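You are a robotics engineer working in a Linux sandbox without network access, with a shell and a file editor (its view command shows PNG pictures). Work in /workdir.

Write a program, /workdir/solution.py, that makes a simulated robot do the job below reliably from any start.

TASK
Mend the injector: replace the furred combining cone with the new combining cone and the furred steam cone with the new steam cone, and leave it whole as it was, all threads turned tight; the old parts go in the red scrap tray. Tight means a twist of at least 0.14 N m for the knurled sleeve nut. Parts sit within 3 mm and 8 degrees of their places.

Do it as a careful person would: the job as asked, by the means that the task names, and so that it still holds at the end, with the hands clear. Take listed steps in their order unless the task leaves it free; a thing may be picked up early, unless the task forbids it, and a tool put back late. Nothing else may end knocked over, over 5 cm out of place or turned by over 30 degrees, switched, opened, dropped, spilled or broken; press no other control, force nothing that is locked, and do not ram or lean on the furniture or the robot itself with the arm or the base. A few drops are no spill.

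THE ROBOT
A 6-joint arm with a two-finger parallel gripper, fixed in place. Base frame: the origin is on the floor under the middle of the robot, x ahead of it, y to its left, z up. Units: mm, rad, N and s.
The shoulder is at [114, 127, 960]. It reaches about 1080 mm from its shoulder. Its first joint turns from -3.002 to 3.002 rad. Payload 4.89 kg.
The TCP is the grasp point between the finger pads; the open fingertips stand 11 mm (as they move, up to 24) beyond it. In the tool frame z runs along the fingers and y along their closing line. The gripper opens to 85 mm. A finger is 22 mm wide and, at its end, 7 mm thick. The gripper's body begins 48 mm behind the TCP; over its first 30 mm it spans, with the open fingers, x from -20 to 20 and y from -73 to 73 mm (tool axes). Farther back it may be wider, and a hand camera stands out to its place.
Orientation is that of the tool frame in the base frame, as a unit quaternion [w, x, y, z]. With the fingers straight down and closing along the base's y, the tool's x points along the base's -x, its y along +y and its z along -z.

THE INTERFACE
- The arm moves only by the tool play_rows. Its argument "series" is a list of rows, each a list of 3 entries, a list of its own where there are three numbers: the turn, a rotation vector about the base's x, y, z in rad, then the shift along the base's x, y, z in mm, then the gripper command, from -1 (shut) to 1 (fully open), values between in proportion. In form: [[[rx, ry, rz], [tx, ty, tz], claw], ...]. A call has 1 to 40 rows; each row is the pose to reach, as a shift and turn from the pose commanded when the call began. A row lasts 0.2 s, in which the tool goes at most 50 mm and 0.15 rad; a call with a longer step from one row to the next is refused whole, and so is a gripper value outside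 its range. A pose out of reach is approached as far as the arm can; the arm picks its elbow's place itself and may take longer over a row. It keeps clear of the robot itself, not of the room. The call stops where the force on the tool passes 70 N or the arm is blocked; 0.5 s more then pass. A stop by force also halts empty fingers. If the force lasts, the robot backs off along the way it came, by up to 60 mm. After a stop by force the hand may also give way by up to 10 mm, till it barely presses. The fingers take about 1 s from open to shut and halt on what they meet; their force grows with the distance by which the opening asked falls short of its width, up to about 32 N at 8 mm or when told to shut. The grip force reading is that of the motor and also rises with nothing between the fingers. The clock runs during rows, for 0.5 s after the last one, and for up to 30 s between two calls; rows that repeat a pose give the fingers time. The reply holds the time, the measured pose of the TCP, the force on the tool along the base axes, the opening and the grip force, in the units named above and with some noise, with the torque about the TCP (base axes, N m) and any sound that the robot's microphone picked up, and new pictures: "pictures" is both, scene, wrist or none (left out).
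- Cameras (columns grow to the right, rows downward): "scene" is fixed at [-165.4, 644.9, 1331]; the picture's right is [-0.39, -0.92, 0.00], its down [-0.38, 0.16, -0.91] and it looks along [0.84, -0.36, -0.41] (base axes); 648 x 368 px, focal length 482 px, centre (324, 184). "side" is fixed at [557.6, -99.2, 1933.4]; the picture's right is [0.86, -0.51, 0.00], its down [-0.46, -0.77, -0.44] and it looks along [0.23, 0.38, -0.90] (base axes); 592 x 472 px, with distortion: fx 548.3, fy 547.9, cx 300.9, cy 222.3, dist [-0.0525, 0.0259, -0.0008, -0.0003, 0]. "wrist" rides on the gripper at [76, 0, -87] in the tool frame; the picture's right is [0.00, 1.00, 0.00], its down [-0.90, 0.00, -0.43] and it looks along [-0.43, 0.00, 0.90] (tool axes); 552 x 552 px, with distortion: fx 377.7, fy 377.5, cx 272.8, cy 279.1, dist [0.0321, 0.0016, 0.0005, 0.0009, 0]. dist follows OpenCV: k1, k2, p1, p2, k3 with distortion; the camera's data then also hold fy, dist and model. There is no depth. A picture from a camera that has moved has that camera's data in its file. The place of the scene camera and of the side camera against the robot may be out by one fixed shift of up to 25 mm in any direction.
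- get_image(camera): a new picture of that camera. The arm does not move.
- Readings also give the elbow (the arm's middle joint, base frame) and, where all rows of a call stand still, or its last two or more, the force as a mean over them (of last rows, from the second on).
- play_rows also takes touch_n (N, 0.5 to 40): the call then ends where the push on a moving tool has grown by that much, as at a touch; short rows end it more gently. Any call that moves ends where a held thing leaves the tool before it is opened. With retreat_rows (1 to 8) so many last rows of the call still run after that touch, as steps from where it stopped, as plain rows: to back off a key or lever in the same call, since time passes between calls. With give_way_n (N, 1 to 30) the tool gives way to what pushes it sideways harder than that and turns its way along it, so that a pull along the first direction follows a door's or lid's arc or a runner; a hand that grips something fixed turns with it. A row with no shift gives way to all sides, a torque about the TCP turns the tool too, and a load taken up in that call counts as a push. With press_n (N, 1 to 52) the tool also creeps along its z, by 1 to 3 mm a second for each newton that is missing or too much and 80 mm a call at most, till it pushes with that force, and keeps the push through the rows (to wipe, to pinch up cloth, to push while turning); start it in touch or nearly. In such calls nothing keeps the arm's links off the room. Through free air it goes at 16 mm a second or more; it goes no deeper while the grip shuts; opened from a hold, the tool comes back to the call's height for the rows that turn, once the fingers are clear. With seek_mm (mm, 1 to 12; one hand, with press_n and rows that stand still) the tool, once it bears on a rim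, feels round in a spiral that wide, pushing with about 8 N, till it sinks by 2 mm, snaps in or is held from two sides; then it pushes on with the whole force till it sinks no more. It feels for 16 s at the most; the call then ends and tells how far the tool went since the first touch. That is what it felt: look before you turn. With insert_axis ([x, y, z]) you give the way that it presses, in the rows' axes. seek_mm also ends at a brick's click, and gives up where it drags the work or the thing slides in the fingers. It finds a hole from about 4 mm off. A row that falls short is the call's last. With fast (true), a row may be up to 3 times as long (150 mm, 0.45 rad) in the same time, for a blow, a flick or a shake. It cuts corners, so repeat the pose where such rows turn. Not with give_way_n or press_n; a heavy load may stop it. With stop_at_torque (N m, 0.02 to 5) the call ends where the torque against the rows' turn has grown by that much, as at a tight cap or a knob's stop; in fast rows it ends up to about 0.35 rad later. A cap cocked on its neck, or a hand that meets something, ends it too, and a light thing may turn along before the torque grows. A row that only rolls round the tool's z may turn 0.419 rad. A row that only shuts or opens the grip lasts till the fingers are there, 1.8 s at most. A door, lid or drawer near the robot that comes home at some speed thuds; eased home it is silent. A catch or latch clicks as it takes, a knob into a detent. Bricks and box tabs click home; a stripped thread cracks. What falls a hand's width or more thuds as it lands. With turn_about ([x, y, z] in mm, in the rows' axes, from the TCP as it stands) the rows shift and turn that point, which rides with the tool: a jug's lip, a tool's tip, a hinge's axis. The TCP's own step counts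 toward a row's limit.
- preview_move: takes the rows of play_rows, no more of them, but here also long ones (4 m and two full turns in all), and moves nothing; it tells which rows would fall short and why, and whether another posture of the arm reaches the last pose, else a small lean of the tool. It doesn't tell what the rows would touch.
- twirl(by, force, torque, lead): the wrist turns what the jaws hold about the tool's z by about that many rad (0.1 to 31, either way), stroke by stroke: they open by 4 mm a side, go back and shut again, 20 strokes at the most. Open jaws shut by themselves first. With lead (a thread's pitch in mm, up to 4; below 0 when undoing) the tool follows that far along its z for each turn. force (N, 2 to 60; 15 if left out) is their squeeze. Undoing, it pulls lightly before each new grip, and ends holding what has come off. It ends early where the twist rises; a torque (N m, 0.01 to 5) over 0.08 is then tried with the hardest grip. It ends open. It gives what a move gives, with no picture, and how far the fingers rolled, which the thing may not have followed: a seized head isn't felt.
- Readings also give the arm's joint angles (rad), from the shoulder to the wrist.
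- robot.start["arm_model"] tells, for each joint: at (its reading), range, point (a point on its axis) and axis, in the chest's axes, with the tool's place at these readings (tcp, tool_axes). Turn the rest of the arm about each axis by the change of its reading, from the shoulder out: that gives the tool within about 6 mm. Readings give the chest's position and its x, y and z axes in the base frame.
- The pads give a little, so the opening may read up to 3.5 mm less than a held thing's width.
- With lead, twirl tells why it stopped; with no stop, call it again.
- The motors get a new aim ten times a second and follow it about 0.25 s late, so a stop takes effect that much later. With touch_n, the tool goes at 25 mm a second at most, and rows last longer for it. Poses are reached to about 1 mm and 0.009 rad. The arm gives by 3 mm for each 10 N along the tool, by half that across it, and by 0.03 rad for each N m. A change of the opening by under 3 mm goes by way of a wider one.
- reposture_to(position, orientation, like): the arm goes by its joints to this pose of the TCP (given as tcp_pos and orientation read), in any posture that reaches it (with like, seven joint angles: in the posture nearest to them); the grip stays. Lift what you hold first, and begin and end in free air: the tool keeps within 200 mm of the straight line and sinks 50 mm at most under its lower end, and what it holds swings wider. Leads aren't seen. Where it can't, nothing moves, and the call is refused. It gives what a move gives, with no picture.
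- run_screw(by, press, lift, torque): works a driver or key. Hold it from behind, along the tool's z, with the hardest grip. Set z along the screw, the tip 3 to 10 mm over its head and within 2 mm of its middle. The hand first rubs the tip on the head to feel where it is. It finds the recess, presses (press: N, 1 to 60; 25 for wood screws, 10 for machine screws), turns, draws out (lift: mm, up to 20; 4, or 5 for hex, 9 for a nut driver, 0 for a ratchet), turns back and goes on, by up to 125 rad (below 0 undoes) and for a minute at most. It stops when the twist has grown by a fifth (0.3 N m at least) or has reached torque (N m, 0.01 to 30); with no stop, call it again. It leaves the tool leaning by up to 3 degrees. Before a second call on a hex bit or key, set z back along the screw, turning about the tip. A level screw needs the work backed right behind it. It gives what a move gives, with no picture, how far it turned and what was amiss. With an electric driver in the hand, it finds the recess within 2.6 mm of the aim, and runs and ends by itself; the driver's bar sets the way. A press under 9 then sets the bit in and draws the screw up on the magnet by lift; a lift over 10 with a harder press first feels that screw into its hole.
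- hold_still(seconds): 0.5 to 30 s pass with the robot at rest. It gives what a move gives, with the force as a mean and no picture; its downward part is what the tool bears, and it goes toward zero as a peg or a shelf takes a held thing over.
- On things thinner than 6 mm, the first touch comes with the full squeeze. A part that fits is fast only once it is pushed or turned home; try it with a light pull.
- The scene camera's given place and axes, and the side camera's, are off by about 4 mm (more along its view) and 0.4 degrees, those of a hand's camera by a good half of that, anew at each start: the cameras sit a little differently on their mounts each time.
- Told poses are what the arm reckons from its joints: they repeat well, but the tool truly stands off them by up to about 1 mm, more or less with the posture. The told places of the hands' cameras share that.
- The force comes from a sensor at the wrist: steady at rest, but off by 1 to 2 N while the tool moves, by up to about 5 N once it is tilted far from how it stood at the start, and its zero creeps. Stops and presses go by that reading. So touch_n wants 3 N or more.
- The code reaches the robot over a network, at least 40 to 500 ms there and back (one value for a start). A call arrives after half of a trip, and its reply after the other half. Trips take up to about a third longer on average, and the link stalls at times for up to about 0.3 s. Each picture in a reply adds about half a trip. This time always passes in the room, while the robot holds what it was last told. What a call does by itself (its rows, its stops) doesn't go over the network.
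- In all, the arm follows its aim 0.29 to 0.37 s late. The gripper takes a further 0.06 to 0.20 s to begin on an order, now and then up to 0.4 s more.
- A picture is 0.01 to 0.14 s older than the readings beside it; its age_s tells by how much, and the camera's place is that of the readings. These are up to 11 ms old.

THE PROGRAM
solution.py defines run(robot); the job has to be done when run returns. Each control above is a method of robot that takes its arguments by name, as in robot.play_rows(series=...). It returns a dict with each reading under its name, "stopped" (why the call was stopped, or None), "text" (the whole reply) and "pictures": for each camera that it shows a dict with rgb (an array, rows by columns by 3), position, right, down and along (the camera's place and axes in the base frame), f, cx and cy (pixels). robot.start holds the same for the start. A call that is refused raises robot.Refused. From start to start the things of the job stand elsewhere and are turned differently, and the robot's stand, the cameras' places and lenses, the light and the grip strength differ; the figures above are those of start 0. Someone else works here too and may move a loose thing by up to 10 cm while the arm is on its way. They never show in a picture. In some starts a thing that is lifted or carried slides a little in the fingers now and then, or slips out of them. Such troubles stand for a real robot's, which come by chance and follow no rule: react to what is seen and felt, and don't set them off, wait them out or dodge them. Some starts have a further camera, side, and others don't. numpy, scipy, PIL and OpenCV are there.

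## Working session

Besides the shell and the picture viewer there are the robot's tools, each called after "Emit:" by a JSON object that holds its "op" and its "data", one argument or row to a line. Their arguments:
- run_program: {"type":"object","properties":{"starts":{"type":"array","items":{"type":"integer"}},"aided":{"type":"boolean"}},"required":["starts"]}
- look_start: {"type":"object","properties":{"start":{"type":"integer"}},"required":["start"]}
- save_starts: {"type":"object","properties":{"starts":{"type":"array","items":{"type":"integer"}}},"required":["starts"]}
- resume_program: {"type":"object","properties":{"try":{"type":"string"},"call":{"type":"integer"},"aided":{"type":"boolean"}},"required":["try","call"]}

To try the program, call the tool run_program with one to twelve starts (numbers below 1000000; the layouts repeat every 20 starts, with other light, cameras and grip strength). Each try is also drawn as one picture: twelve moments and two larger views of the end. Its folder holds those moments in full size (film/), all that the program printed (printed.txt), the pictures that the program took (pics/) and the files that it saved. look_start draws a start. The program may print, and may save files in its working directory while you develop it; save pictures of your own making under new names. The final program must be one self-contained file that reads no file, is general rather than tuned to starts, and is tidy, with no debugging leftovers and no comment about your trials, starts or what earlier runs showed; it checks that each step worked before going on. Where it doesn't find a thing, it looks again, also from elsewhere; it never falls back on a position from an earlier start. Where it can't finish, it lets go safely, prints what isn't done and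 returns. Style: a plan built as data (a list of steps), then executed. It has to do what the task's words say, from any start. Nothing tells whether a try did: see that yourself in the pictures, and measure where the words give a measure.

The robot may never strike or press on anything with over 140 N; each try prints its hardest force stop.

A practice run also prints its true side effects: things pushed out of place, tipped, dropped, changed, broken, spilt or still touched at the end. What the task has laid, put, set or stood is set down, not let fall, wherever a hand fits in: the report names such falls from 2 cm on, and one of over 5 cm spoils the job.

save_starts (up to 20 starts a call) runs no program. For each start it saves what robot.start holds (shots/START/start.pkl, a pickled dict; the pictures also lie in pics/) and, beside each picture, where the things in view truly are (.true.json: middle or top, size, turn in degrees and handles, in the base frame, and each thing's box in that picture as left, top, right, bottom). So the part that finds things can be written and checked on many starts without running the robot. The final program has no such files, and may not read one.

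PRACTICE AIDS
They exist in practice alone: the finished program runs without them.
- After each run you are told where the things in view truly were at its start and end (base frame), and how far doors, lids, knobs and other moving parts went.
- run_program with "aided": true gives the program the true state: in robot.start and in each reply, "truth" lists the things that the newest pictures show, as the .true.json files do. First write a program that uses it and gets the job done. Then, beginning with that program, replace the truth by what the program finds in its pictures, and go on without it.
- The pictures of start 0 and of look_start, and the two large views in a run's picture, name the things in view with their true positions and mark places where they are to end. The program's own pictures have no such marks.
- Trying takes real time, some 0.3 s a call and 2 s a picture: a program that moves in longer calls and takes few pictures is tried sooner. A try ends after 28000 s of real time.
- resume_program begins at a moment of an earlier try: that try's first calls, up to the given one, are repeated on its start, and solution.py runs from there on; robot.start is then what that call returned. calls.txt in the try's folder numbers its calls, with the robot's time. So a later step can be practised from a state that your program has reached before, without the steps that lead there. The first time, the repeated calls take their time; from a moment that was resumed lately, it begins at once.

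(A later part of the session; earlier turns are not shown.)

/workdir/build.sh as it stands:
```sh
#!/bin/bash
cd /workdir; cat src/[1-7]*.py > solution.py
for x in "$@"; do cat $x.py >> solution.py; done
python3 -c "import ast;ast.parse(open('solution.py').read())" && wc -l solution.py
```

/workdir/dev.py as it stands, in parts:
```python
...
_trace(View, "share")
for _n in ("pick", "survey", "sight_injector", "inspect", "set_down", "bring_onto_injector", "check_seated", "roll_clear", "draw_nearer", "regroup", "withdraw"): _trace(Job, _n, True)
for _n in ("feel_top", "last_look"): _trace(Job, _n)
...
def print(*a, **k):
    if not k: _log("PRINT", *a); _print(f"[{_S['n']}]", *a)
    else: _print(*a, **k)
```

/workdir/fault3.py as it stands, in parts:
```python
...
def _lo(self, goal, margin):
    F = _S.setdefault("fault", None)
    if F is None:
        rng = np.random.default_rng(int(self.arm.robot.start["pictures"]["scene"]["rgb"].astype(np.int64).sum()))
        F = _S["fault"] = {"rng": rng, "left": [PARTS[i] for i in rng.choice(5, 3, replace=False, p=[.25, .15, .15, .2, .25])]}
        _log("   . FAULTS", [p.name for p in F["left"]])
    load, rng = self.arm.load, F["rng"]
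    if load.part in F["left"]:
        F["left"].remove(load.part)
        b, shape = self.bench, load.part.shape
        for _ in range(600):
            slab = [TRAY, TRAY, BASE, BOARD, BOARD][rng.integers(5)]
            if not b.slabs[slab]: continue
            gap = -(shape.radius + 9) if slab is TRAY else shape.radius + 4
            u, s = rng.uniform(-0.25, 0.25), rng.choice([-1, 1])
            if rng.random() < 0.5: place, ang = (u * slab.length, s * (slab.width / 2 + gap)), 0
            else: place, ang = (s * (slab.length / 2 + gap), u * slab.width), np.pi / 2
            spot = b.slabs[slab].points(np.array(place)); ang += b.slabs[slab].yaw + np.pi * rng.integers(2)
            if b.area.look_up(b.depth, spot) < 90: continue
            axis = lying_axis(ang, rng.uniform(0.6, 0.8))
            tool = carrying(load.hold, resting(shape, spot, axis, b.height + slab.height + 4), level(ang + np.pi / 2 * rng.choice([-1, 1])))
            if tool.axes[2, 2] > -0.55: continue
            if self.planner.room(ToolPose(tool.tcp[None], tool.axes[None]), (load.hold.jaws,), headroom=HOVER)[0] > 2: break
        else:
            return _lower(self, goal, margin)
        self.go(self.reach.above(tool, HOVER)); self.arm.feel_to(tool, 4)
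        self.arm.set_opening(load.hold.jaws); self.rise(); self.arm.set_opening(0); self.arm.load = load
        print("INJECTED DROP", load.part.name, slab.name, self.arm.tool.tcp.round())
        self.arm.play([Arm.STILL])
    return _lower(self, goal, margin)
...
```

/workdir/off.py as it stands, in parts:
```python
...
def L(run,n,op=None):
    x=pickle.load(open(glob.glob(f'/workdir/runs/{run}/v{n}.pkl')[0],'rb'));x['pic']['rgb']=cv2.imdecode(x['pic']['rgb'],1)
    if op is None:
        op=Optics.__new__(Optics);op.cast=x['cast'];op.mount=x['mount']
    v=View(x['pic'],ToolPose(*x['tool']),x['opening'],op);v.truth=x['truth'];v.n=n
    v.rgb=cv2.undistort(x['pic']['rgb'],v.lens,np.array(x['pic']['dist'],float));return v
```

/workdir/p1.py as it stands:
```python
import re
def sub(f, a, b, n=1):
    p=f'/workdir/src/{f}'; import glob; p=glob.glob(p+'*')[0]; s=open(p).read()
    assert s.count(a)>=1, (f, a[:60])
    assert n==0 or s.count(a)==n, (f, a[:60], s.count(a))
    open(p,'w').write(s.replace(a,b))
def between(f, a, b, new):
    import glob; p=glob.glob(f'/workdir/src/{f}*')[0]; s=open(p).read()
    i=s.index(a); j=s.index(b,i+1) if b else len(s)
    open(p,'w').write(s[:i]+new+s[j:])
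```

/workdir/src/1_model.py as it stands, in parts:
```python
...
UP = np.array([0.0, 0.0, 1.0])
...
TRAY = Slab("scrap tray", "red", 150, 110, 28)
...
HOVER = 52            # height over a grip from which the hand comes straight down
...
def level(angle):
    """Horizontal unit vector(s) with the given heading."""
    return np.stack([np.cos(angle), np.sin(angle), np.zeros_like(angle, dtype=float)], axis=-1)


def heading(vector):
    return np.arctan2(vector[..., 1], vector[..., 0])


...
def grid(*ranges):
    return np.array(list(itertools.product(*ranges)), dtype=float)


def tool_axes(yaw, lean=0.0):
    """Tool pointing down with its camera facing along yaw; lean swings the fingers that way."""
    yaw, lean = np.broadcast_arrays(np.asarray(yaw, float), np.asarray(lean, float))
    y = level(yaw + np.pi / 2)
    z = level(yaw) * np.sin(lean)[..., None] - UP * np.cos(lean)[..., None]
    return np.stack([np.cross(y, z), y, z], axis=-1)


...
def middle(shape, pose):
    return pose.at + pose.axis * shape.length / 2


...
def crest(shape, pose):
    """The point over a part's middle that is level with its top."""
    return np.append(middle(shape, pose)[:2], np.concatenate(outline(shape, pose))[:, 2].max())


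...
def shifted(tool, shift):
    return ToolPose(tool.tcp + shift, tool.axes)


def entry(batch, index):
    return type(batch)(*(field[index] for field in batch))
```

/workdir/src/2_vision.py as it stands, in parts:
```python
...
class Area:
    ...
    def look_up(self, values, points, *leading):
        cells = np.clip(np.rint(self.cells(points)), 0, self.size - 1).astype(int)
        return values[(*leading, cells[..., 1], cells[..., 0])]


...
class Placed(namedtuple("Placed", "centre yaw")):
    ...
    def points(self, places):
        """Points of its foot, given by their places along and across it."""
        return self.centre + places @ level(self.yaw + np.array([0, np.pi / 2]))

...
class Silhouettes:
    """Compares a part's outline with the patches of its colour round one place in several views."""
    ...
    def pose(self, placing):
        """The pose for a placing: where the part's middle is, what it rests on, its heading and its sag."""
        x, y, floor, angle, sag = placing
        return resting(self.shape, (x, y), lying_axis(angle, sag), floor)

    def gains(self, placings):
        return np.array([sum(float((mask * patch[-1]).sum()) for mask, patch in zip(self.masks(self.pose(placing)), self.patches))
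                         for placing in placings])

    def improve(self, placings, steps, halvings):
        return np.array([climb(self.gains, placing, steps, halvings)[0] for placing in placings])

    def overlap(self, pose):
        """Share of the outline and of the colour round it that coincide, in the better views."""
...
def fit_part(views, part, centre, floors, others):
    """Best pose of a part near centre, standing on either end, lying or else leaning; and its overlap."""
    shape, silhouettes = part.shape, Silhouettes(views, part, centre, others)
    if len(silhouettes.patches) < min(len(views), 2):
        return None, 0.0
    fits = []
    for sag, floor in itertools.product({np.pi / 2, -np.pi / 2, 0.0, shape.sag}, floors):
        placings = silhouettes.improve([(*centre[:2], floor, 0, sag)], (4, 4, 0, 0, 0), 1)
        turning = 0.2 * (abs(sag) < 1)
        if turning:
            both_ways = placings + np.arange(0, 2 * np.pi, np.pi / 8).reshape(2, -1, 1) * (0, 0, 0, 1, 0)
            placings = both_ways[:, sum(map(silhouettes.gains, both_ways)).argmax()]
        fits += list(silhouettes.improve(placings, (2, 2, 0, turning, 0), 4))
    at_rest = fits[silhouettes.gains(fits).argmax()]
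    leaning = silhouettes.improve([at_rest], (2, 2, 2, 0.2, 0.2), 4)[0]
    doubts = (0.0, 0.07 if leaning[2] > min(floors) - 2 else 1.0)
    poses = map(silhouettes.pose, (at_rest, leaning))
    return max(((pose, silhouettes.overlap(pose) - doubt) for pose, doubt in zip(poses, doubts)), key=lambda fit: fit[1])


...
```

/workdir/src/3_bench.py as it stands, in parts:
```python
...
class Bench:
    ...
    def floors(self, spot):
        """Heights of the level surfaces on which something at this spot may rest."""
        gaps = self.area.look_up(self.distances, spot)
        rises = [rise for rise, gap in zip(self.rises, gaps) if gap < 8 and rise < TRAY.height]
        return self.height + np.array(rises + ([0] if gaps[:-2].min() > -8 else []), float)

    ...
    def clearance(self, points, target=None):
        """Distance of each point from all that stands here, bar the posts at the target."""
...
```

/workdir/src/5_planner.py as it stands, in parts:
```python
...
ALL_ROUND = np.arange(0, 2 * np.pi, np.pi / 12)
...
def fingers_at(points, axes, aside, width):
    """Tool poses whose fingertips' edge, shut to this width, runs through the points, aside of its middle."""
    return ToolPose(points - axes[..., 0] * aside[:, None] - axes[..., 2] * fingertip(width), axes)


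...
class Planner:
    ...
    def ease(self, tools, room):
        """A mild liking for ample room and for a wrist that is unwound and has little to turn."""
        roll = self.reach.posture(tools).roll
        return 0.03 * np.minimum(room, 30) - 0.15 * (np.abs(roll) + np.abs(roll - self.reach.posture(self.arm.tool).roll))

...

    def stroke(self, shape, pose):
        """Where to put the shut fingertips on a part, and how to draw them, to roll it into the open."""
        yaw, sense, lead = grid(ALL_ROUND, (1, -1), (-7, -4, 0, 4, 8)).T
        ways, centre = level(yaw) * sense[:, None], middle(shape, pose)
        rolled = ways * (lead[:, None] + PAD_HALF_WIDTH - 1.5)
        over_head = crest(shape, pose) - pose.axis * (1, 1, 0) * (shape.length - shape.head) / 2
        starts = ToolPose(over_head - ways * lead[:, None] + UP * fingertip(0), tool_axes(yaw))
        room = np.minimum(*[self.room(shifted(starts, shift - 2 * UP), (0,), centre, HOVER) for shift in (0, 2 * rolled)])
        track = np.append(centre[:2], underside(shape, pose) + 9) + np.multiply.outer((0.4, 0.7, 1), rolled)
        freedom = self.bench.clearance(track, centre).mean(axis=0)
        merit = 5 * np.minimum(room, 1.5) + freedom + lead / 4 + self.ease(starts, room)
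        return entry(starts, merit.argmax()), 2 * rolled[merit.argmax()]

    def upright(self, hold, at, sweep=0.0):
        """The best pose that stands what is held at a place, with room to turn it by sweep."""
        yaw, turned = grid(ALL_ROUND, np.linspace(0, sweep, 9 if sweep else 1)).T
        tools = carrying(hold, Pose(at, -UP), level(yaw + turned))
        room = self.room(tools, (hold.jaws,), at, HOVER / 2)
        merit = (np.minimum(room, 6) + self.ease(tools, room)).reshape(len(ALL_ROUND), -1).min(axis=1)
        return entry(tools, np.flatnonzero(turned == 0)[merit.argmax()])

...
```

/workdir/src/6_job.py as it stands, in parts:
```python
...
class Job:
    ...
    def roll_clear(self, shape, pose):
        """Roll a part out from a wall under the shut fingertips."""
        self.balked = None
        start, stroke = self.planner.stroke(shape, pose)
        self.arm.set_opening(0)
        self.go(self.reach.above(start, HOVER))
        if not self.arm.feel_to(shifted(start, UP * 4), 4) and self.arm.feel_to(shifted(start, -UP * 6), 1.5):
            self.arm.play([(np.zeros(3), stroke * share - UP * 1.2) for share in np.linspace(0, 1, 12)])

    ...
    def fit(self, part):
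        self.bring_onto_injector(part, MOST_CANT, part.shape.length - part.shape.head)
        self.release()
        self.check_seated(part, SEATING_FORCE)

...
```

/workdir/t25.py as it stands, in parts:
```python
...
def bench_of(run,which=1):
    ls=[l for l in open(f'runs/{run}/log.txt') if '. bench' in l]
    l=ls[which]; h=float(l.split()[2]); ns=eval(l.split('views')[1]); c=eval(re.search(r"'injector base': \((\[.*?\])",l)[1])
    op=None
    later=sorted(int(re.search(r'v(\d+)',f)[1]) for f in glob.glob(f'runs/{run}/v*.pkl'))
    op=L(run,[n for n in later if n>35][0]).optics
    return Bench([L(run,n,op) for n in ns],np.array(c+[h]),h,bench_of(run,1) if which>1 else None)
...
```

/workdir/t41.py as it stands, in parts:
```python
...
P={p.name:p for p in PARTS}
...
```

```bash
cd /workdir && cat t20.py t44.py; cp -r src src_022
```

```text
from off import *
import re,os
cases=[]
for run in sorted(os.listdir('runs')):
    if not os.path.exists(f'runs/{run}/log.txt') or int(run[:3])<16: continue
    cur=None
    for l in open(f'runs/{run}/log.txt'):
        m=re.match(r'== inspect \(, ([a-z ]+), \[(.*?)\]',l)
        if m: cur=(m[1],np.array(m[2].split(),float)); continue
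        m=re.search(r'fit_part \(\(v(\d+), v(\d+), v(\d+)\), ([a-z ]+),.*-> (.*)',l)
        if m and cur and m[4]==cur[0]:
            ns=[int(m[i]) for i in (1,2,3)]
            if not os.path.exists(f'runs/{run}/v{ns[2]}.pkl'): continue
            tr=L(run,ns[2]).truth
            t=[t for k,t in tr.items() if k.endswith(cur[0])]
            t=t[0] if t else None
            cases.append((run,ns,cur[0],cur[1],t))
            d=np.linalg.norm(np.array(t['centre'])-cur[1]) if t else 999
            print(len(cases)-1,run,ns,cur[0],'d%.0f'%d,t and (t['centre'],t['tilt']),re.sub(' +',' ',m[5])[:90])
            cur=None
pickle.dump(cases,open('cases2.pkl','wb'))
print(cases[-1][-1])
from t41 import *
B={}
for k in map(int,sys.argv[1:]):
    run,ns,name,spot,t=cases[k]
    b=B[run]=B.get(run) or bench_of(run,1)
    vs=[L(run,n) for n in ns]; part=P[name]
    pose,ov=fit_part(vs,part,spot,b.floors(spot),b.fixtures)
    riv=max(fit_part(vs,r,spot,b.floors(spot),b.fixtures)[1] for r in PARTS if r.colour==part.colour and r is not part)
    print(k,name,'ov %.2f riv %.2f'%(ov,riv),'err',middle(part.shape,pose)-t['centre'],'tilt %d/%d'%(np.degrees(np.arccos(-pose.axis[2])),t['tilt']),flush=True)
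```

```bash
cd /workdir && python3 t20.py > t20.out; wc -l t20.out; cat > t52.py <<'EOF'
from t41 import *
import os
def fit2(views, part, centre, floors, others):
    shape, silhouettes = part.shape, Silhouettes(views, part, centre, others)
    if len(silhouettes.patches) < min(len(views), 2):
        return None, 0.0
    fits = []
    for sag, floor in itertools.product({np.pi / 2, -np.pi / 2, 0.0, shape.sag}, floors):
        lying = abs(sag) < 1
        angles = np.arange(0, 2 * np.pi, np.pi / 6) if lying else (0,)
        placings = silhouettes.improve([(*centre[:2], floor, angle, sag) for angle in angles], (4, 4, 0, 0, 0), 1)
        if lying:
            both_ways = placings.reshape(2, -1, 5)
            placings = both_ways[:, sum(map(silhouettes.gains, both_ways)).argmax()]
        fits += list(silhouettes.improve(placings, (2, 2, 0, 0.2 * lying, 0), 4))
    at_rest = fits[silhouettes.gains(fits).argmax()]
    leaning = silhouettes.improve([at_rest], (2, 2, 2, 0.2, 0.2), 4)[0]
    doubts = (0.0, 0.07 if leaning[2] > min(floors) - 2 else 1.0)
    poses = map(silhouettes.pose, (at_rest, leaning))
    return max(((pose, silhouettes.overlap(pose) - doubt) for pose, doubt in zip(poses, doubts)), key=lambda fit: fit[1])
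par=int(sys.argv[1]); out=[]
last=None
for k,(run,ns,name,spot,t) in enumerate(cases):
    if int(run.split('start')[1])%2!=par or int(run[:3])<19: continue
    try:
        if run!=last: b=bench_of(run,1); last=run
    except Exception as e: continue
    vs=[L(run,n) for n in ns]; part=P[name]
    r=[]
    for f in (fit_part,fit2):
        t0=time.time(); pose,ov=f(vs,part,spot,b.floors(spot),b.fixtures); r.append((pose,ov,time.time()-t0))
    if r[0][0] is None: continue
    e=[np.linalg.norm(middle(part.shape,p)-t['centre']) if t else 99 for p,_,_ in r]
    print(k,run,name,'ov %.2f %.2f'%(r[0][1],r[1][1]),'err %.1f %.1f'%tuple(e),'dot %.2f'%(r[0][0].axis@r[1][0].axis),'time %.2f %.2f'%(r[0][2],r[1][2]),t and t['tilt'],flush=True)
EOF
(OMP_NUM_THREADS=1 timeout 560 python3 t52.py 0 > t52_0.out 2>&1 &  OMP_NUM_THREADS=1 timeout 560 python3 t52.py 1 > t52_1.out 2>&1; wait); wc -l t52_?.out; cat t52_?.out | python3 -c "
import sys,re
T=[]
for l in sys.stdin:
    m=re.search(r'ov (\S+) (\S+) err (\S+) (\S+) dot (\S+) time (\S+) (\S+)',l)
    if not m: print(l[:200]); continue
    a=list(map(float,m.groups())); T.append(a)
    if (abs(a[0]-a[1])>0.025 or a[4]<0.97) and max(a[:2])>0.55: print(l.strip())
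import numpy as np; print(np.mean(T,0))"
```

```text
468 t20.out
  126 t52_0.out
  117 t52_1.out
  243 total
364 021_start38 furred combining cone ov 0.69 0.93 err 3.0 0.9 dot -0.98 time 0.13 0.15 90
452 022_start38 new combining cone ov 0.62 0.88 err 4.8 1.3 dot -0.94 time 0.14 0.15 90
458 022_start40 sleeve nut ov 0.92 0.92 err 1.3 1.0 dot -1.00 time 0.06 0.07 90
463 022_start40 new combining cone ov 0.83 0.88 err 2.0 1.0 dot 1.00 time 0.16 0.15 75
465 022_start40 sleeve nut ov 0.94 0.93 err 1.4 1.1 dot -1.00 time 0.07 0.10 90
410 022_start29 sleeve nut ov 0.91 0.91 err 2.1 0.9 dot -1.00 time 0.06 0.06 89
[ 0.87119342  0.87415638 23.41358025 23.19670782  0.93934156  0.09506173
  0.11312757]
```

```bash
cd /workdir && cat > e6.py <<'EOF'
from p1 import *
between('2_', "        placings = silhouettes.improve([(*centre[:2], floor, 0, sag)]", "    at_rest = ", """        lying = abs(sag) < 1
        angles = np.arange(0, 2 * np.pi, np.pi / 6) if lying else (0,)
        placings = silhouettes.improve([(*centre[:2], floor, angle, sag) for angle in angles], (4, 4, 0, 0, 0), 1)
        if lying:
            both_ways = placings.reshape(2, -1, 5)
            placings = both_ways[:, sum(map(silhouettes.gains, both_ways)).argmax()]
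        fits += list(silhouettes.improve(placings, (2, 2, 0, 0.2 * lying, 0), 4))
""")
between('5_', "    def stroke(", "    def upright(", '''    def stroke(self, shape, pose):
        """Where to put the shut fingertips on a part, and how to draw them, to drag it lengthwise into the open."""
        yaw, aside, distance = grid(ALL_ROUND, (0, 4, -4, 7, -7), (25, -25)).T
        centre, along = middle(shape, pose), level(heading(pose.axis))
        over_head = crest(shape, pose) - pose.axis * (1, 1, 0) * (shape.length - shape.head) / 2
        starts, strokes = fingers_at(over_head, tool_axes(yaw), aside, 0), np.outer(distance, along)
        room = np.minimum(*[self.room(shifted(starts, way - 2 * UP), (0,), centre, HOVER) for way in (0, strokes)])
        freedom = self.bench.clearance(centre + np.multiply.outer((0.3, 0.6, 1), strokes), centre).mean(axis=0)
        merit = 5 * np.minimum(room, 1.5) + freedom - np.abs(aside) / 4 + self.ease(starts, room)
        return entry(starts, merit.argmax()), strokes[merit.argmax()]

''')
sub('6_', "roll_clear", "drag_clear", 2)
sub('6_', '"""Roll a part out from a wall under the shut fingertips."""', '"""Drag a part out of a corner under the shut fingertips."""')
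EOF
python3 e6.py; sed -i 's/roll_clear/drag_clear/' dev.py
python3 - <<'EOF'
s=open('/workdir/fault3.py').read()
a=s.index("            slab = [TRAY"); b=s.index("            if b.area.look_up(b.depth")
s=s[:a]+"""            slab = TRAY
            place = rng.choice([-1, 1], 2) * (np.array([slab.length, slab.width]) / 2 - shape.radius - rng.uniform(9, 16, 2))
            spot = b.slabs[slab].points(place); ang = rng.uniform(0, 2 * np.pi)
"""+s[b:]
s=s.replace("rng.choice(5, 3, replace=False, p=[.25, .15, .15, .2, .25])","rng.choice(5, 2, replace=False, p=[.2, .0, .0, .4, .4])")
open('/workdir/fault4.py','w').write(s)
EOF
./build.sh dev probe fault4; timeout 300 python3 t41.py 356
```

```text
1697 solution.py
356 new combining cone ov 0.90 err [0.82 1.   0.18] gap [ -9.89   5.4   86.88 118.38 246.86]
   stroke [-1.93 10.86 24.23] [-18.74  16.55  -0.  ] [3.3] axis [ 0.72 -0.64 -0.26]
    side_grips -10.4 -2.1 -2.1
    end_grips -6.3 1.5 2.1
```

Emit:
{"op": "run_program", "data": {
  "starts": [21,22,23,25,26,27,28,30],
  "aided": true
}}

```text
start 21: the program ran to its end; ended at 886 s after 397 calls; force stops 0; side effects: none; picture: runs/023_start21/film.png
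truly, at the start (base frame, mm): injector body middle [675.0, 556.0, 899.0], turned -41.0 degrees; new combining cone middle [581.0, 506.0, 874.0], turned -52.0 degrees; new steam cone middle [712.0, 614.0, 871.0], turned 24.0 degrees; knurled sleeve nut middle [675.0, 556.0, 951.0], turned -41.0 degrees; red scrap tray top [558.0, 716.0, 864.0], turned 126.0 degrees
truly, at the end (base frame, mm): injector body middle [675.0, 556.0, 899.0], turned -41.0 degrees; new combining cone middle [674.0, 556.0, 938.0], turned -33.0 degrees; new steam cone middle [674.0, 556.0, 956.0], turned 110.0 degrees; knurled sleeve nut middle [675.0, 556.0, 951.0], turned 159.0 degrees; furred combining cone middle [531.0, 730.0, 878.0], turned -44.0 degrees; furred steam cone middle [575.0, 693.0, 875.0], turned 4.0 degrees; red scrap tray top [558.0, 716.0, 864.0], turned 126.0 degrees; red scrap tray middle [558.0, 716.0, 874.0], turned -54.0 degrees; cone board middle [825.0, 438.0, 873.0], turned -74.0 degrees
truly, parts that move: whistle valve lever turns from 0 (shut) to 12 (open) degrees: -0 at the start, -0 to -0 on the way, -0 at the end; cross slide handwheel turns from 0 (shut) to 360 (open) degrees: 0 at the start, 0 to 0 on the way, 0 at the end; large carriage handwheel turns from 0 (shut) to 360 (open) degrees: -0 at the start, -0 to -0 on the way, -0 at the end; feed lever turns from 0 (shut) to 50 (open) degrees: 0 at the start, 0 to 0 on the way, 0 at the end; tool post lever turns from 0 (shut) to 90 (open) degrees: 0 at the start, 0 to 0 on the way, 0 at the end; top slide slides from -8 (shut) to 30 (open) mm: -0 at the start, -0 to -0 on the way, -0 at the end; red stop button slides from 0 (shut) to 5 (open) mm: -0 at the start, -0 to -0 on the way, -0 at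 the end; direction switch turns from -45 (shut) to 45 (open) degrees: 45 at the start, 45 to 45 on the way, 45 at the end
[144] INJECTED DROP new combining cone scrap tray [486. 723. 971.]
[146] fit the new combining cone: the new combining cone slipped out of the fingers
[230] INJECTED DROP new steam cone scrap tray [603. 694. 971.]
[232] fit the new steam cone: the new steam cone slipped out of the fingers
[250] fit the new steam cone: the new steam cone was not found
[393] PROBE held 0.22
[397] The injector is mended.

start 22: the program ran to its end; ended at 1058 s after 456 calls; force stops 0; side effects: none; picture: runs/023_start22/film.png
truly, at the start (base frame, mm): injector body middle [658.0, 585.0, 899.0], turned -82.0 degrees; new combining cone middle [747.0, 308.0, 874.0], turned -2.0 degrees; new steam cone middle [774.0, 389.0, 871.0], turned 95.0 degrees; knurled sleeve nut middle [658.0, 585.0, 951.0], turned -82.0 degrees; red scrap tray top [489.0, 690.0, 864.0], turned 130.0 degrees
truly, at the end (base frame, mm): injector body middle [658.0, 585.0, 899.0], turned -82.0 degrees; new combining cone middle [658.0, 585.0, 938.0], turned 167.0 degrees; new steam cone middle [658.0, 585.0, 956.0], turned 114.0 degrees; knurled sleeve nut middle [658.0, 585.0, 951.0], turned 49.0 degrees; furred combining cone middle [468.0, 712.0, 878.0], turned -6.0 degrees; furred steam cone middle [508.0, 671.0, 875.0], turned -81.0 degrees; red scrap tray top [489.0, 691.0, 864.0], turned 131.0 degrees; cone board middle [697.0, 389.0, 873.0], turned -43.0 degrees; red scrap tray middle [489.0, 691.0, 874.0], turned -49.0 degrees
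truly, parts that move: whistle valve lever turns from 0 (shut) to 12 (open) degrees: -0 at the start, -0 to -0 on the way, -0 at the end; direction switch turns from -45 (shut) to 45 (open) degrees: 45 at the start, 45 to 45 on the way, 45 at the end; cross slide handwheel turns from 0 (shut) to 360 (open) degrees: 0 at the start, 0 to 0 on the way, 0 at the end; tool post lever turns from 0 (shut) to 90 (open) degrees: 0 at the start, 0 to 0 on the way, 0 at the end; large carriage handwheel turns from 0 (shut) to 360 (open) degrees: -0 at the start, -0 to -0 on the way, -0 at the end; feed lever turns from 0 (shut) to 50 (open) degrees: 0 at the start, 0 to 0 on the way, 0 at the end; top slide slides from -8 (shut) to 30 (open) mm: -0 at the start, -0 to -0 on the way, -0 at the end; small top slide handwheel turns from 0 (shut) to 360 (open) degrees: -0 at the start, -0 to -0 on the way, -0 at the end
[90] INJECTED DROP sleeve nut scrap tray [541. 663. 975.]
[92] unscrew the sleeve nut and stand it aside: the sleeve nut slipped out of the fingers
[178] INJECTED DROP new combining cone scrap tray [409. 699. 970.]
[180] fit the new combining cone: the new combining cone slipped out of the fingers
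[207] fit the new combining cone: the fingers met something on the way to the new combining cone
[236] fit the new combining cone: there was no room for the fingers round the new combining cone
[262] fit the new combining cone: the fingers met something on the way to the new combining cone
[452] PROBE held 0.195
[456] The injector is mended.

start 23: the program ran to its end; ended at 865 s after 378 calls; force stops 0; side effects: none; picture: runs/023_start23/film.png
truly, at the start (base frame, mm): injector body middle [600.0, 666.0, 899.0], turned -36.0 degrees; new combining cone middle [613.0, 417.0, 884.0], turned -161.0 degrees; new steam cone middle [477.0, 455.0, 871.0], turned -18.0 degrees; knurled sleeve nut middle [600.0, 666.0, 951.0], turned -36.0 degrees; red scrap tray top [479.0, 599.0, 864.0], turned 142.0 degrees; red scrap tray middle [479.0, 599.0, 874.0], turned -38.0 degrees; cone board middle [691.0, 399.0, 873.0], turned -40.0 degrees
truly, at the end (base frame, mm): injector body middle [599.0, 666.0, 899.0], turned -36.0 degrees; new combining cone middle [599.0, 666.0, 938.0], turned -4.0 degrees; new steam cone middle [599.0, 666.0, 956.0], turned -7.0 degrees; knurled sleeve nut middle [599.0, 666.0, 951.0], turned 141.0 degrees; furred combining cone middle [458.0, 617.0, 878.0], turned -51.0 degrees; furred steam cone middle [503.0, 582.0, 875.0], turned -80.0 degrees; red scrap tray top [479.0, 599.0, 864.0], turned 142.0 degrees; red scrap tray middle [479.0, 599.0, 874.0], turned -38.0 degrees; cone board middle [691.0, 399.0, 873.0], turned -40.0 degrees; cross slide handwheel middle [764.0, 695.0, 998.0], turned to 0.0 degrees (shut 0.0, open 360.0); union nut middle [431.0, 827.0, 888.0], turned -33.0 degrees; whistle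 valve lever middle [418.0, 836.0, 893.0], turned to -0.0 degrees (shut 0.0, open 12.0); whistle valve middle [432.0, 827.0, 875.0], turned -33.0 degrees
truly, parts that move: whistle valve lever turns from 0 (shut) to 12 (open) degrees: -0 at the start, -0 to -0 on the way, -0 at the end; direction switch turns from -45 (shut) to 45 (open) degrees: 45 at the start, 45 to 45 on the way, 45 at the end; cross slide handwheel turns from 0 (shut) to 360 (open) degrees: 0 at the start, 0 to 0 on the way, 0 at the end; tool post lever turns from 0 (shut) to 90 (open) degrees: 0 at the start, 0 to 0 on the way, 0 at the end; speed dial turns from -120 (shut) to 120 (open) degrees: 40 at the start, 40 to 40 on the way, 40 at the end; large carriage handwheel turns from 0 (shut) to 360 (open) degrees: -0 at the start, -0 to -0 on the way, -0 at the end; top slide slides from -8 (shut) to 30 (open) mm: -0 at the start, -0 to -0 on the way, -0 at the end; feed lever turns from 0 (shut) to 50 (open) degrees: 0 at the start, 0 to 0 on the way, 0 at the end
[144] INJECTED DROP new combining cone scrap tray [443. 659. 976.]
[146] fit the new combining cone: the new combining cone slipped out of the fingers
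[229] INJECTED DROP new steam cone scrap tray [545. 577. 969.]
[231] fit the new steam cone: the new steam cone slipped out of the fingers
[374] PROBE held 0.22
[378] The injector is mended.

start 25: the program ran to its end; ended at 1249 s after 519 calls; force stops 0; side effects: none; picture: runs/023_start25/film.png
truly, at the start (base frame, mm): injector body middle [588.0, 581.0, 899.0], turned -4.0 degrees; new combining cone middle [480.0, 558.0, 874.0], turned 43.0 degrees; new steam cone middle [711.0, 371.0, 881.0], turned -129.0 degrees; knurled sleeve nut middle [588.0, 581.0, 951.0], turned -4.0 degrees; red scrap tray top [437.0, 739.0, 864.0], turned 116.0 degrees; cone board middle [663.0, 424.0, 873.0], turned -46.0 degrees
truly, at the end (base frame, mm): injector body middle [588.0, 581.0, 899.0], turned -4.0 degrees; new combining cone middle [588.0, 581.0, 938.0], turned 105.0 degrees; new steam cone middle [588.0, 582.0, 956.0], turned -111.0 degrees; knurled sleeve nut middle [588.0, 581.0, 951.0], turned 144.0 degrees; furred combining cone middle [432.0, 765.0, 878.0], turned 41.0 degrees; furred steam cone middle [453.0, 715.0, 875.0], turned 41.0 degrees; red scrap tray top [439.0, 739.0, 864.0], turned 117.0 degrees; cone board middle [663.0, 424.0, 873.0], turned -46.0 degrees; red scrap tray middle [439.0, 739.0, 874.0], turned -63.0 degrees
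truly, parts that move: whistle valve lever turns from 0 (shut) to 12 (open) degrees: -0 at the start, -0 to -0 on the way, -0 at the end; cross slide handwheel turns from 0 (shut) to 360 (open) degrees: 0 at the start, 0 to 0 on the way, 0 at the end; large carriage handwheel turns from 0 (shut) to 360 (open) degrees: -0 at the start, -0 to -0 on the way, -0 at the end; feed lever turns from 0 (shut) to 50 (open) degrees: 0 at the start, 0 to 0 on the way, 0 at the end; tool post lever turns from 0 (shut) to 90 (open) degrees: 0 at the start, 0 to 0 on the way, 0 at the end; top slide slides from -8 (shut) to 30 (open) mm: -0 at the start, -0 to -0 on the way, -0 at the end; small top slide handwheel turns from 0 (shut) to 360 (open) degrees: -0 at the start, -0 to -0 on the way, -0 at the end; cross slide slides from -20 (shut) to 12 (open) mm: 0 at the start, 0 to 0 on the way, 0 at the end
[148] INJECTED DROP new combining cone scrap tray [360. 780. 971.]
[150] fit the new combining cone: the new combining cone slipped out of the fingers
[181] fit the new combining cone: the fingers did not close on the new combining cone
[211] fit the new combining cone: there was no room for the fingers round the new combining cone
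[293] INJECTED DROP new steam cone scrap tray [445. 671. 973.]
[295] fit the new steam cone: the new steam cone slipped out of the fingers
[323] fit the new steam cone: the fingers met something on the way to the new steam cone
[353] fit the new steam cone: there was no room for the fingers round the new steam cone
[515] PROBE held 0.22
[519] The injector is mended.

start 26: the program ran to its end; ended at 753 s after 342 calls; force stops 0; side effects: none; picture: runs/023_start26/film.png
truly, at the start (base frame, mm): injector body middle [610.0, 541.0, 899.0], turned -77.0 degrees; new combining cone middle [580.0, 436.0, 874.0], turned 12.0 degrees; new steam cone middle [764.0, 459.0, 871.0], turned -34.0 degrees; knurled sleeve nut middle [610.0, 541.0, 951.0], turned -77.0 degrees; red scrap tray top [500.0, 704.0, 864.0], turned 154.0 degrees; cone board middle [732.0, 383.0, 873.0], turned -49.0 degrees
truly, at the end (base frame, mm): injector body middle [610.0, 541.0, 899.0], turned -77.0 degrees; new combining cone middle [537.0, 648.0, 872.0], turned 88.0 degrees; new steam cone middle [764.0, 459.0, 871.0], turned -34.0 degrees; knurled sleeve nut middle [719.0, 531.0, 881.0], turned -94.0 degrees; furred combining cone middle [525.0, 722.0, 871.0], turned -92.0 degrees; furred steam cone middle [524.0, 689.0, 875.0], turned -63.0 degrees; red scrap tray top [499.0, 700.0, 864.0], turned 153.0 degrees; cone board middle [732.0, 383.0, 873.0], turned -49.0 degrees; red scrap tray middle [499.0, 700.0, 874.0], turned -27.0 degrees
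truly, parts that move: whistle valve lever turns from 0 (shut) to 12 (open) degrees: -0 at the start, -0 to -0 on the way, -0 at the end; cross slide handwheel turns from 0 (shut) to 360 (open) degrees: 0 at the start, 0 to 0 on the way, 0 at the end; large carriage handwheel turns from 0 (shut) to 360 (open) degrees: -0 at the start, -0 to -0 on the way, -0 at the end; feed lever turns from 0 (shut) to 50 (open) degrees: 0 at the start, 0 to 0 on the way, 0 at the end; tool post lever turns from 0 (shut) to 90 (open) degrees: 0 at the start, 0 to 0 on the way, 0 at the end; top slide slides from -8 (shut) to 30 (open) mm: -0 at the start, -0 to -0 on the way, -0 at the end; small top slide handwheel turns from 0 (shut) to 360 (open) degrees: -0 at the start, -0 to -0 on the way, -0 at the end; cross slide slides from -20 (shut) to 12 (open) mm: 0 at the start, 0 to 0 on the way, 0 at the end
[145] INJECTED DROP new combining cone scrap tray [517. 656. 976.]
[147] fit the new combining cone: the new combining cone slipped out of the fingers
[175] fit the new combining cone: the fingers met something on the way to the new combining cone
[204] fit the new combining cone: there was no room for the fingers round the new combining cone
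[230] fit the new combining cone: the fingers met something on the way to the new combining cone
[259] fit the new combining cone: there was no room for the fingers round the new combining cone
[285] fit the new combining cone: the fingers met something on the way to the new combining cone
[314] fit the new combining cone: there was no room for the fingers round the new combining cone
[340] fit the new combining cone: the fingers met something on the way to the new combining cone
[342] Not done: fit the new combining cone; fit the new steam cone; screw the sleeve nut on tight; probe; take the hand clear

start 27: the program ran to its end; ended at 922 s after 395 calls; force stops 0; side effects: none; picture: runs/023_start27/film.png
truly, at the start (base frame, mm): injector body middle [634.0, 563.0, 899.0], turned -37.0 degrees; new combining cone middle [841.0, 420.0, 874.0], turned 57.0 degrees; new steam cone middle [680.0, 646.0, 871.0], turned 176.0 degrees; knurled sleeve nut middle [634.0, 563.0, 951.0], turned -37.0 degrees; red scrap tray top [499.0, 736.0, 864.0], turned 147.0 degrees
truly, at the end (base frame, mm): injector body middle [634.0, 563.0, 899.0], turned -37.0 degrees; new combining cone middle [635.0, 563.0, 938.0], turned -131.0 degrees; new steam cone middle [635.0, 563.0, 956.0], turned 177.0 degrees; knurled sleeve nut middle [634.0, 563.0, 951.0], turned -129.0 degrees; furred combining cone middle [478.0, 753.0, 878.0], turned -52.0 degrees; furred steam cone middle [524.0, 723.0, 875.0], turned -96.0 degrees; red scrap tray top [499.0, 735.0, 864.0], turned 147.0 degrees; cone board middle [751.0, 432.0, 873.0], turned -29.0 degrees; red scrap tray middle [499.0, 735.0, 874.0], turned -33.0 degrees
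truly, parts that move: whistle valve lever turns from 0 (shut) to 12 (open) degrees: -0 at the start, -0 to -0 on the way, -0 at the end; cross slide handwheel turns from 0 (shut) to 360 (open) degrees: 0 at the start, 0 to 0 on the way, 0 at the end; large carriage handwheel turns from 0 (shut) to 360 (open) degrees: -0 at the start, -0 to -0 on the way, -0 at the end; feed lever turns from 0 (shut) to 50 (open) degrees: 0 at the start, 0 to 0 on the way, 0 at the end; tool post lever turns from 0 (shut) to 90 (open) degrees: 0 at the start, 0 to 0 on the way, 0 at the end; top slide slides from -8 (shut) to 30 (open) mm: -0 at the start, -0 to -0 on the way, -0 at the end; small top slide handwheel turns from 0 (shut) to 360 (open) degrees: -0 at the start, -0 to -0 on the way, -0 at the end; cross slide slides from -20 (shut) to 12 (open) mm: 0 at the start, 0 to 0 on the way, 0 at the end
[91] INJECTED DROP sleeve nut scrap tray [520. 688. 979.]
[93] unscrew the sleeve nut and stand it aside: the sleeve nut slipped out of the fingers
[180] INJECTED DROP new combining cone scrap tray [449. 802. 972.]
[182] fit the new combining cone: the new combining cone slipped out of the fingers
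[391] PROBE held 0.22
[395] The injector is mended.

start 28: the program ran to its end; ended at 1012 s after 465 calls; force stops 0; side effects: none; picture: runs/023_start28/film.png
truly, at the start (base frame, mm): injector body middle [527.0, 626.0, 899.0], turned -44.0 degrees; new combining cone middle [679.0, 426.0, 884.0], turned 3.0 degrees; new steam cone middle [452.0, 563.0, 871.0], turned 79.0 degrees; knurled sleeve nut middle [527.0, 626.0, 951.0], turned -44.0 degrees; red scrap tray top [400.0, 754.0, 864.0], turned 148.0 degrees
truly, at the end (base frame, mm): injector body middle [527.0, 626.0, 899.0], turned -44.0 degrees; new combining cone middle [527.0, 626.0, 938.0], turned 34.0 degrees; new steam cone middle [455.0, 700.0, 870.0], turned -69.0 degrees; knurled sleeve nut middle [627.0, 583.0, 874.0], turned -165.0 degrees; furred combining cone middle [388.0, 763.0, 878.0], turned -58.0 degrees; furred steam cone middle [437.0, 734.0, 875.0], turned -81.0 degrees; red scrap tray top [413.0, 747.0, 864.0], turned 150.0 degrees; cone board middle [649.0, 455.0, 873.0], turned -37.0 degrees; red scrap tray middle [413.0, 747.0, 874.0], turned -30.0 degrees
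truly, parts that move: whistle valve lever turns from 0 (shut) to 12 (open) degrees: -0 at the start, -0 to -0 on the way, -0 at the end; cross slide handwheel turns from 0 (shut) to 360 (open) degrees: 0 at the start, 0 to 0 on the way, 0 at the end; large carriage handwheel turns from 0 (shut) to 360 (open) degrees: -0 at the start, -0 to -0 on the way, -0 at the end; feed lever turns from 0 (shut) to 50 (open) degrees: 0 at the start, 0 to 0 on the way, 0 at the end; tool post lever turns from 0 (shut) to 90 (open) degrees: 0 at the start, 0 to 0 on the way, 0 at the end; top slide slides from -8 (shut) to 30 (open) mm: -0 at the start, -0 to -0 on the way, -0 at the end; direction switch turns from -45 (shut) to 45 (open) degrees: 45 at the start, 45 to 45 on the way, 45 at the end; small top slide handwheel turns from 0 (shut) to 360 (open) degrees: -0 at the start, -0 to -0 on the way, -0 at the end
[97] INJECTED DROP sleeve nut scrap tray [349. 752. 976.]
[99] unscrew the sleeve nut and stand it aside: the sleeve nut slipped out of the fingers
[125] unscrew the sleeve nut and stand it aside: the fingers met something on the way to the sleeve nut
[151] unscrew the sleeve nut and stand it aside: there was no room for the fingers round the sleeve nut
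[267] INJECTED DROP new steam cone scrap tray [415. 685. 968.]
[269] fit the new steam cone: the new steam cone slipped out of the fingers
[296] fit the new steam cone: the fingers met something on the way to the new steam cone
[325] fit the new steam cone: there was no room for the fingers round the new steam cone
[351] fit the new steam cone: the fingers met something on the way to the new steam cone
[380] fit the new steam cone: there was no room for the fingers round the new steam cone
[407] fit the new steam cone: the fingers met something on the way to the new steam cone
[437] fit the new steam cone: there was no room for the fingers round the new steam cone
[463] fit the new steam cone: the fingers met something on the way to the new steam cone
[465] Not done: fit the new steam cone; screw the sleeve nut on tight; probe; take the hand clear

start 30: the program ran to its end; ended at 947 s after 397 calls; force stops 0; side effects: none; picture: runs/023_start30/film.png
truly, at the start (base frame, mm): injector body middle [679.0, 605.0, 899.0], turned -28.0 degrees; new combining cone middle [479.0, 497.0, 874.0], turned -68.0 degrees; new steam cone middle [577.0, 585.0, 871.0], turned 114.0 degrees; knurled sleeve nut middle [679.0, 605.0, 951.0], turned -28.0 degrees; red scrap tray top [436.0, 608.0, 864.0], turned 138.0 degrees; injector leaflet middle [943.0, 163.0, 993.0], turned -41.0 degrees
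truly, at the end (base frame, mm): injector body middle [679.0, 605.0, 899.0], turned -28.0 degrees; new combining cone middle [678.0, 606.0, 938.0], turned 25.0 degrees; new steam cone middle [679.0, 605.0, 956.0], turned -21.0 degrees; knurled sleeve nut middle [679.0, 605.0, 951.0], turned 49.0 degrees; furred combining cone middle [416.0, 629.0, 878.0], turned -58.0 degrees; furred steam cone middle [457.0, 591.0, 875.0], turned -67.0 degrees; red scrap tray top [436.0, 609.0, 864.0], turned 138.0 degrees; red scrap tray middle [436.0, 609.0, 874.0], turned -42.0 degrees; cone board middle [676.0, 402.0, 873.0], turned -42.0 degrees; cross slide handwheel middle [729.0, 731.0, 998.0], turned to 0.0 degrees (shut 0.0, open 360.0); tool post lever middle [776.0, 812.0, 1101.0], turned to 0.0 degrees (shut 0.0, open 90.0)
truly, parts that move: whistle valve lever turns from 0 (shut) to 12 (open) degrees: -0 at the start, -0 to -0 on the way, -0 at the end; cross slide handwheel turns from 0 (shut) to 360 (open) degrees: 0 at the start, 0 to 0 on the way, 0 at the end; direction switch turns from -45 (shut) to 45 (open) degrees: 45 at the start, 45 to 45 on the way, 45 at the end; tool post lever turns from 0 (shut) to 90 (open) degrees: 0 at the start, 0 to 0 on the way, 0 at the end; speed dial turns from -120 (shut) to 120 (open) degrees: 40 at the start, 40 to 40 on the way, 40 at the end; red stop button slides from 0 (shut) to 5 (open) mm: -0 at the start, -0 to -0 on the way, -0 at the end; large carriage handwheel turns from 0 (shut) to 360 (open) degrees: -0 at the start, -0 to -0 on the way, -0 at the end; top slide slides from -8 (shut) to 30 (open) mm: -0 at the start, -0 to -0 on the way, -0 at the end
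[97] INJECTED DROP sleeve nut scrap tray [411. 662. 978.]
[99] unscrew the sleeve nut and stand it aside: the sleeve nut slipped out of the fingers
[185] INJECTED DROP new combining cone scrap tray [440. 667. 976.]
[187] fit the new combining cone: the new combining cone slipped out of the fingers
[393] PROBE held 0.22
[397] The injector is mended.
```

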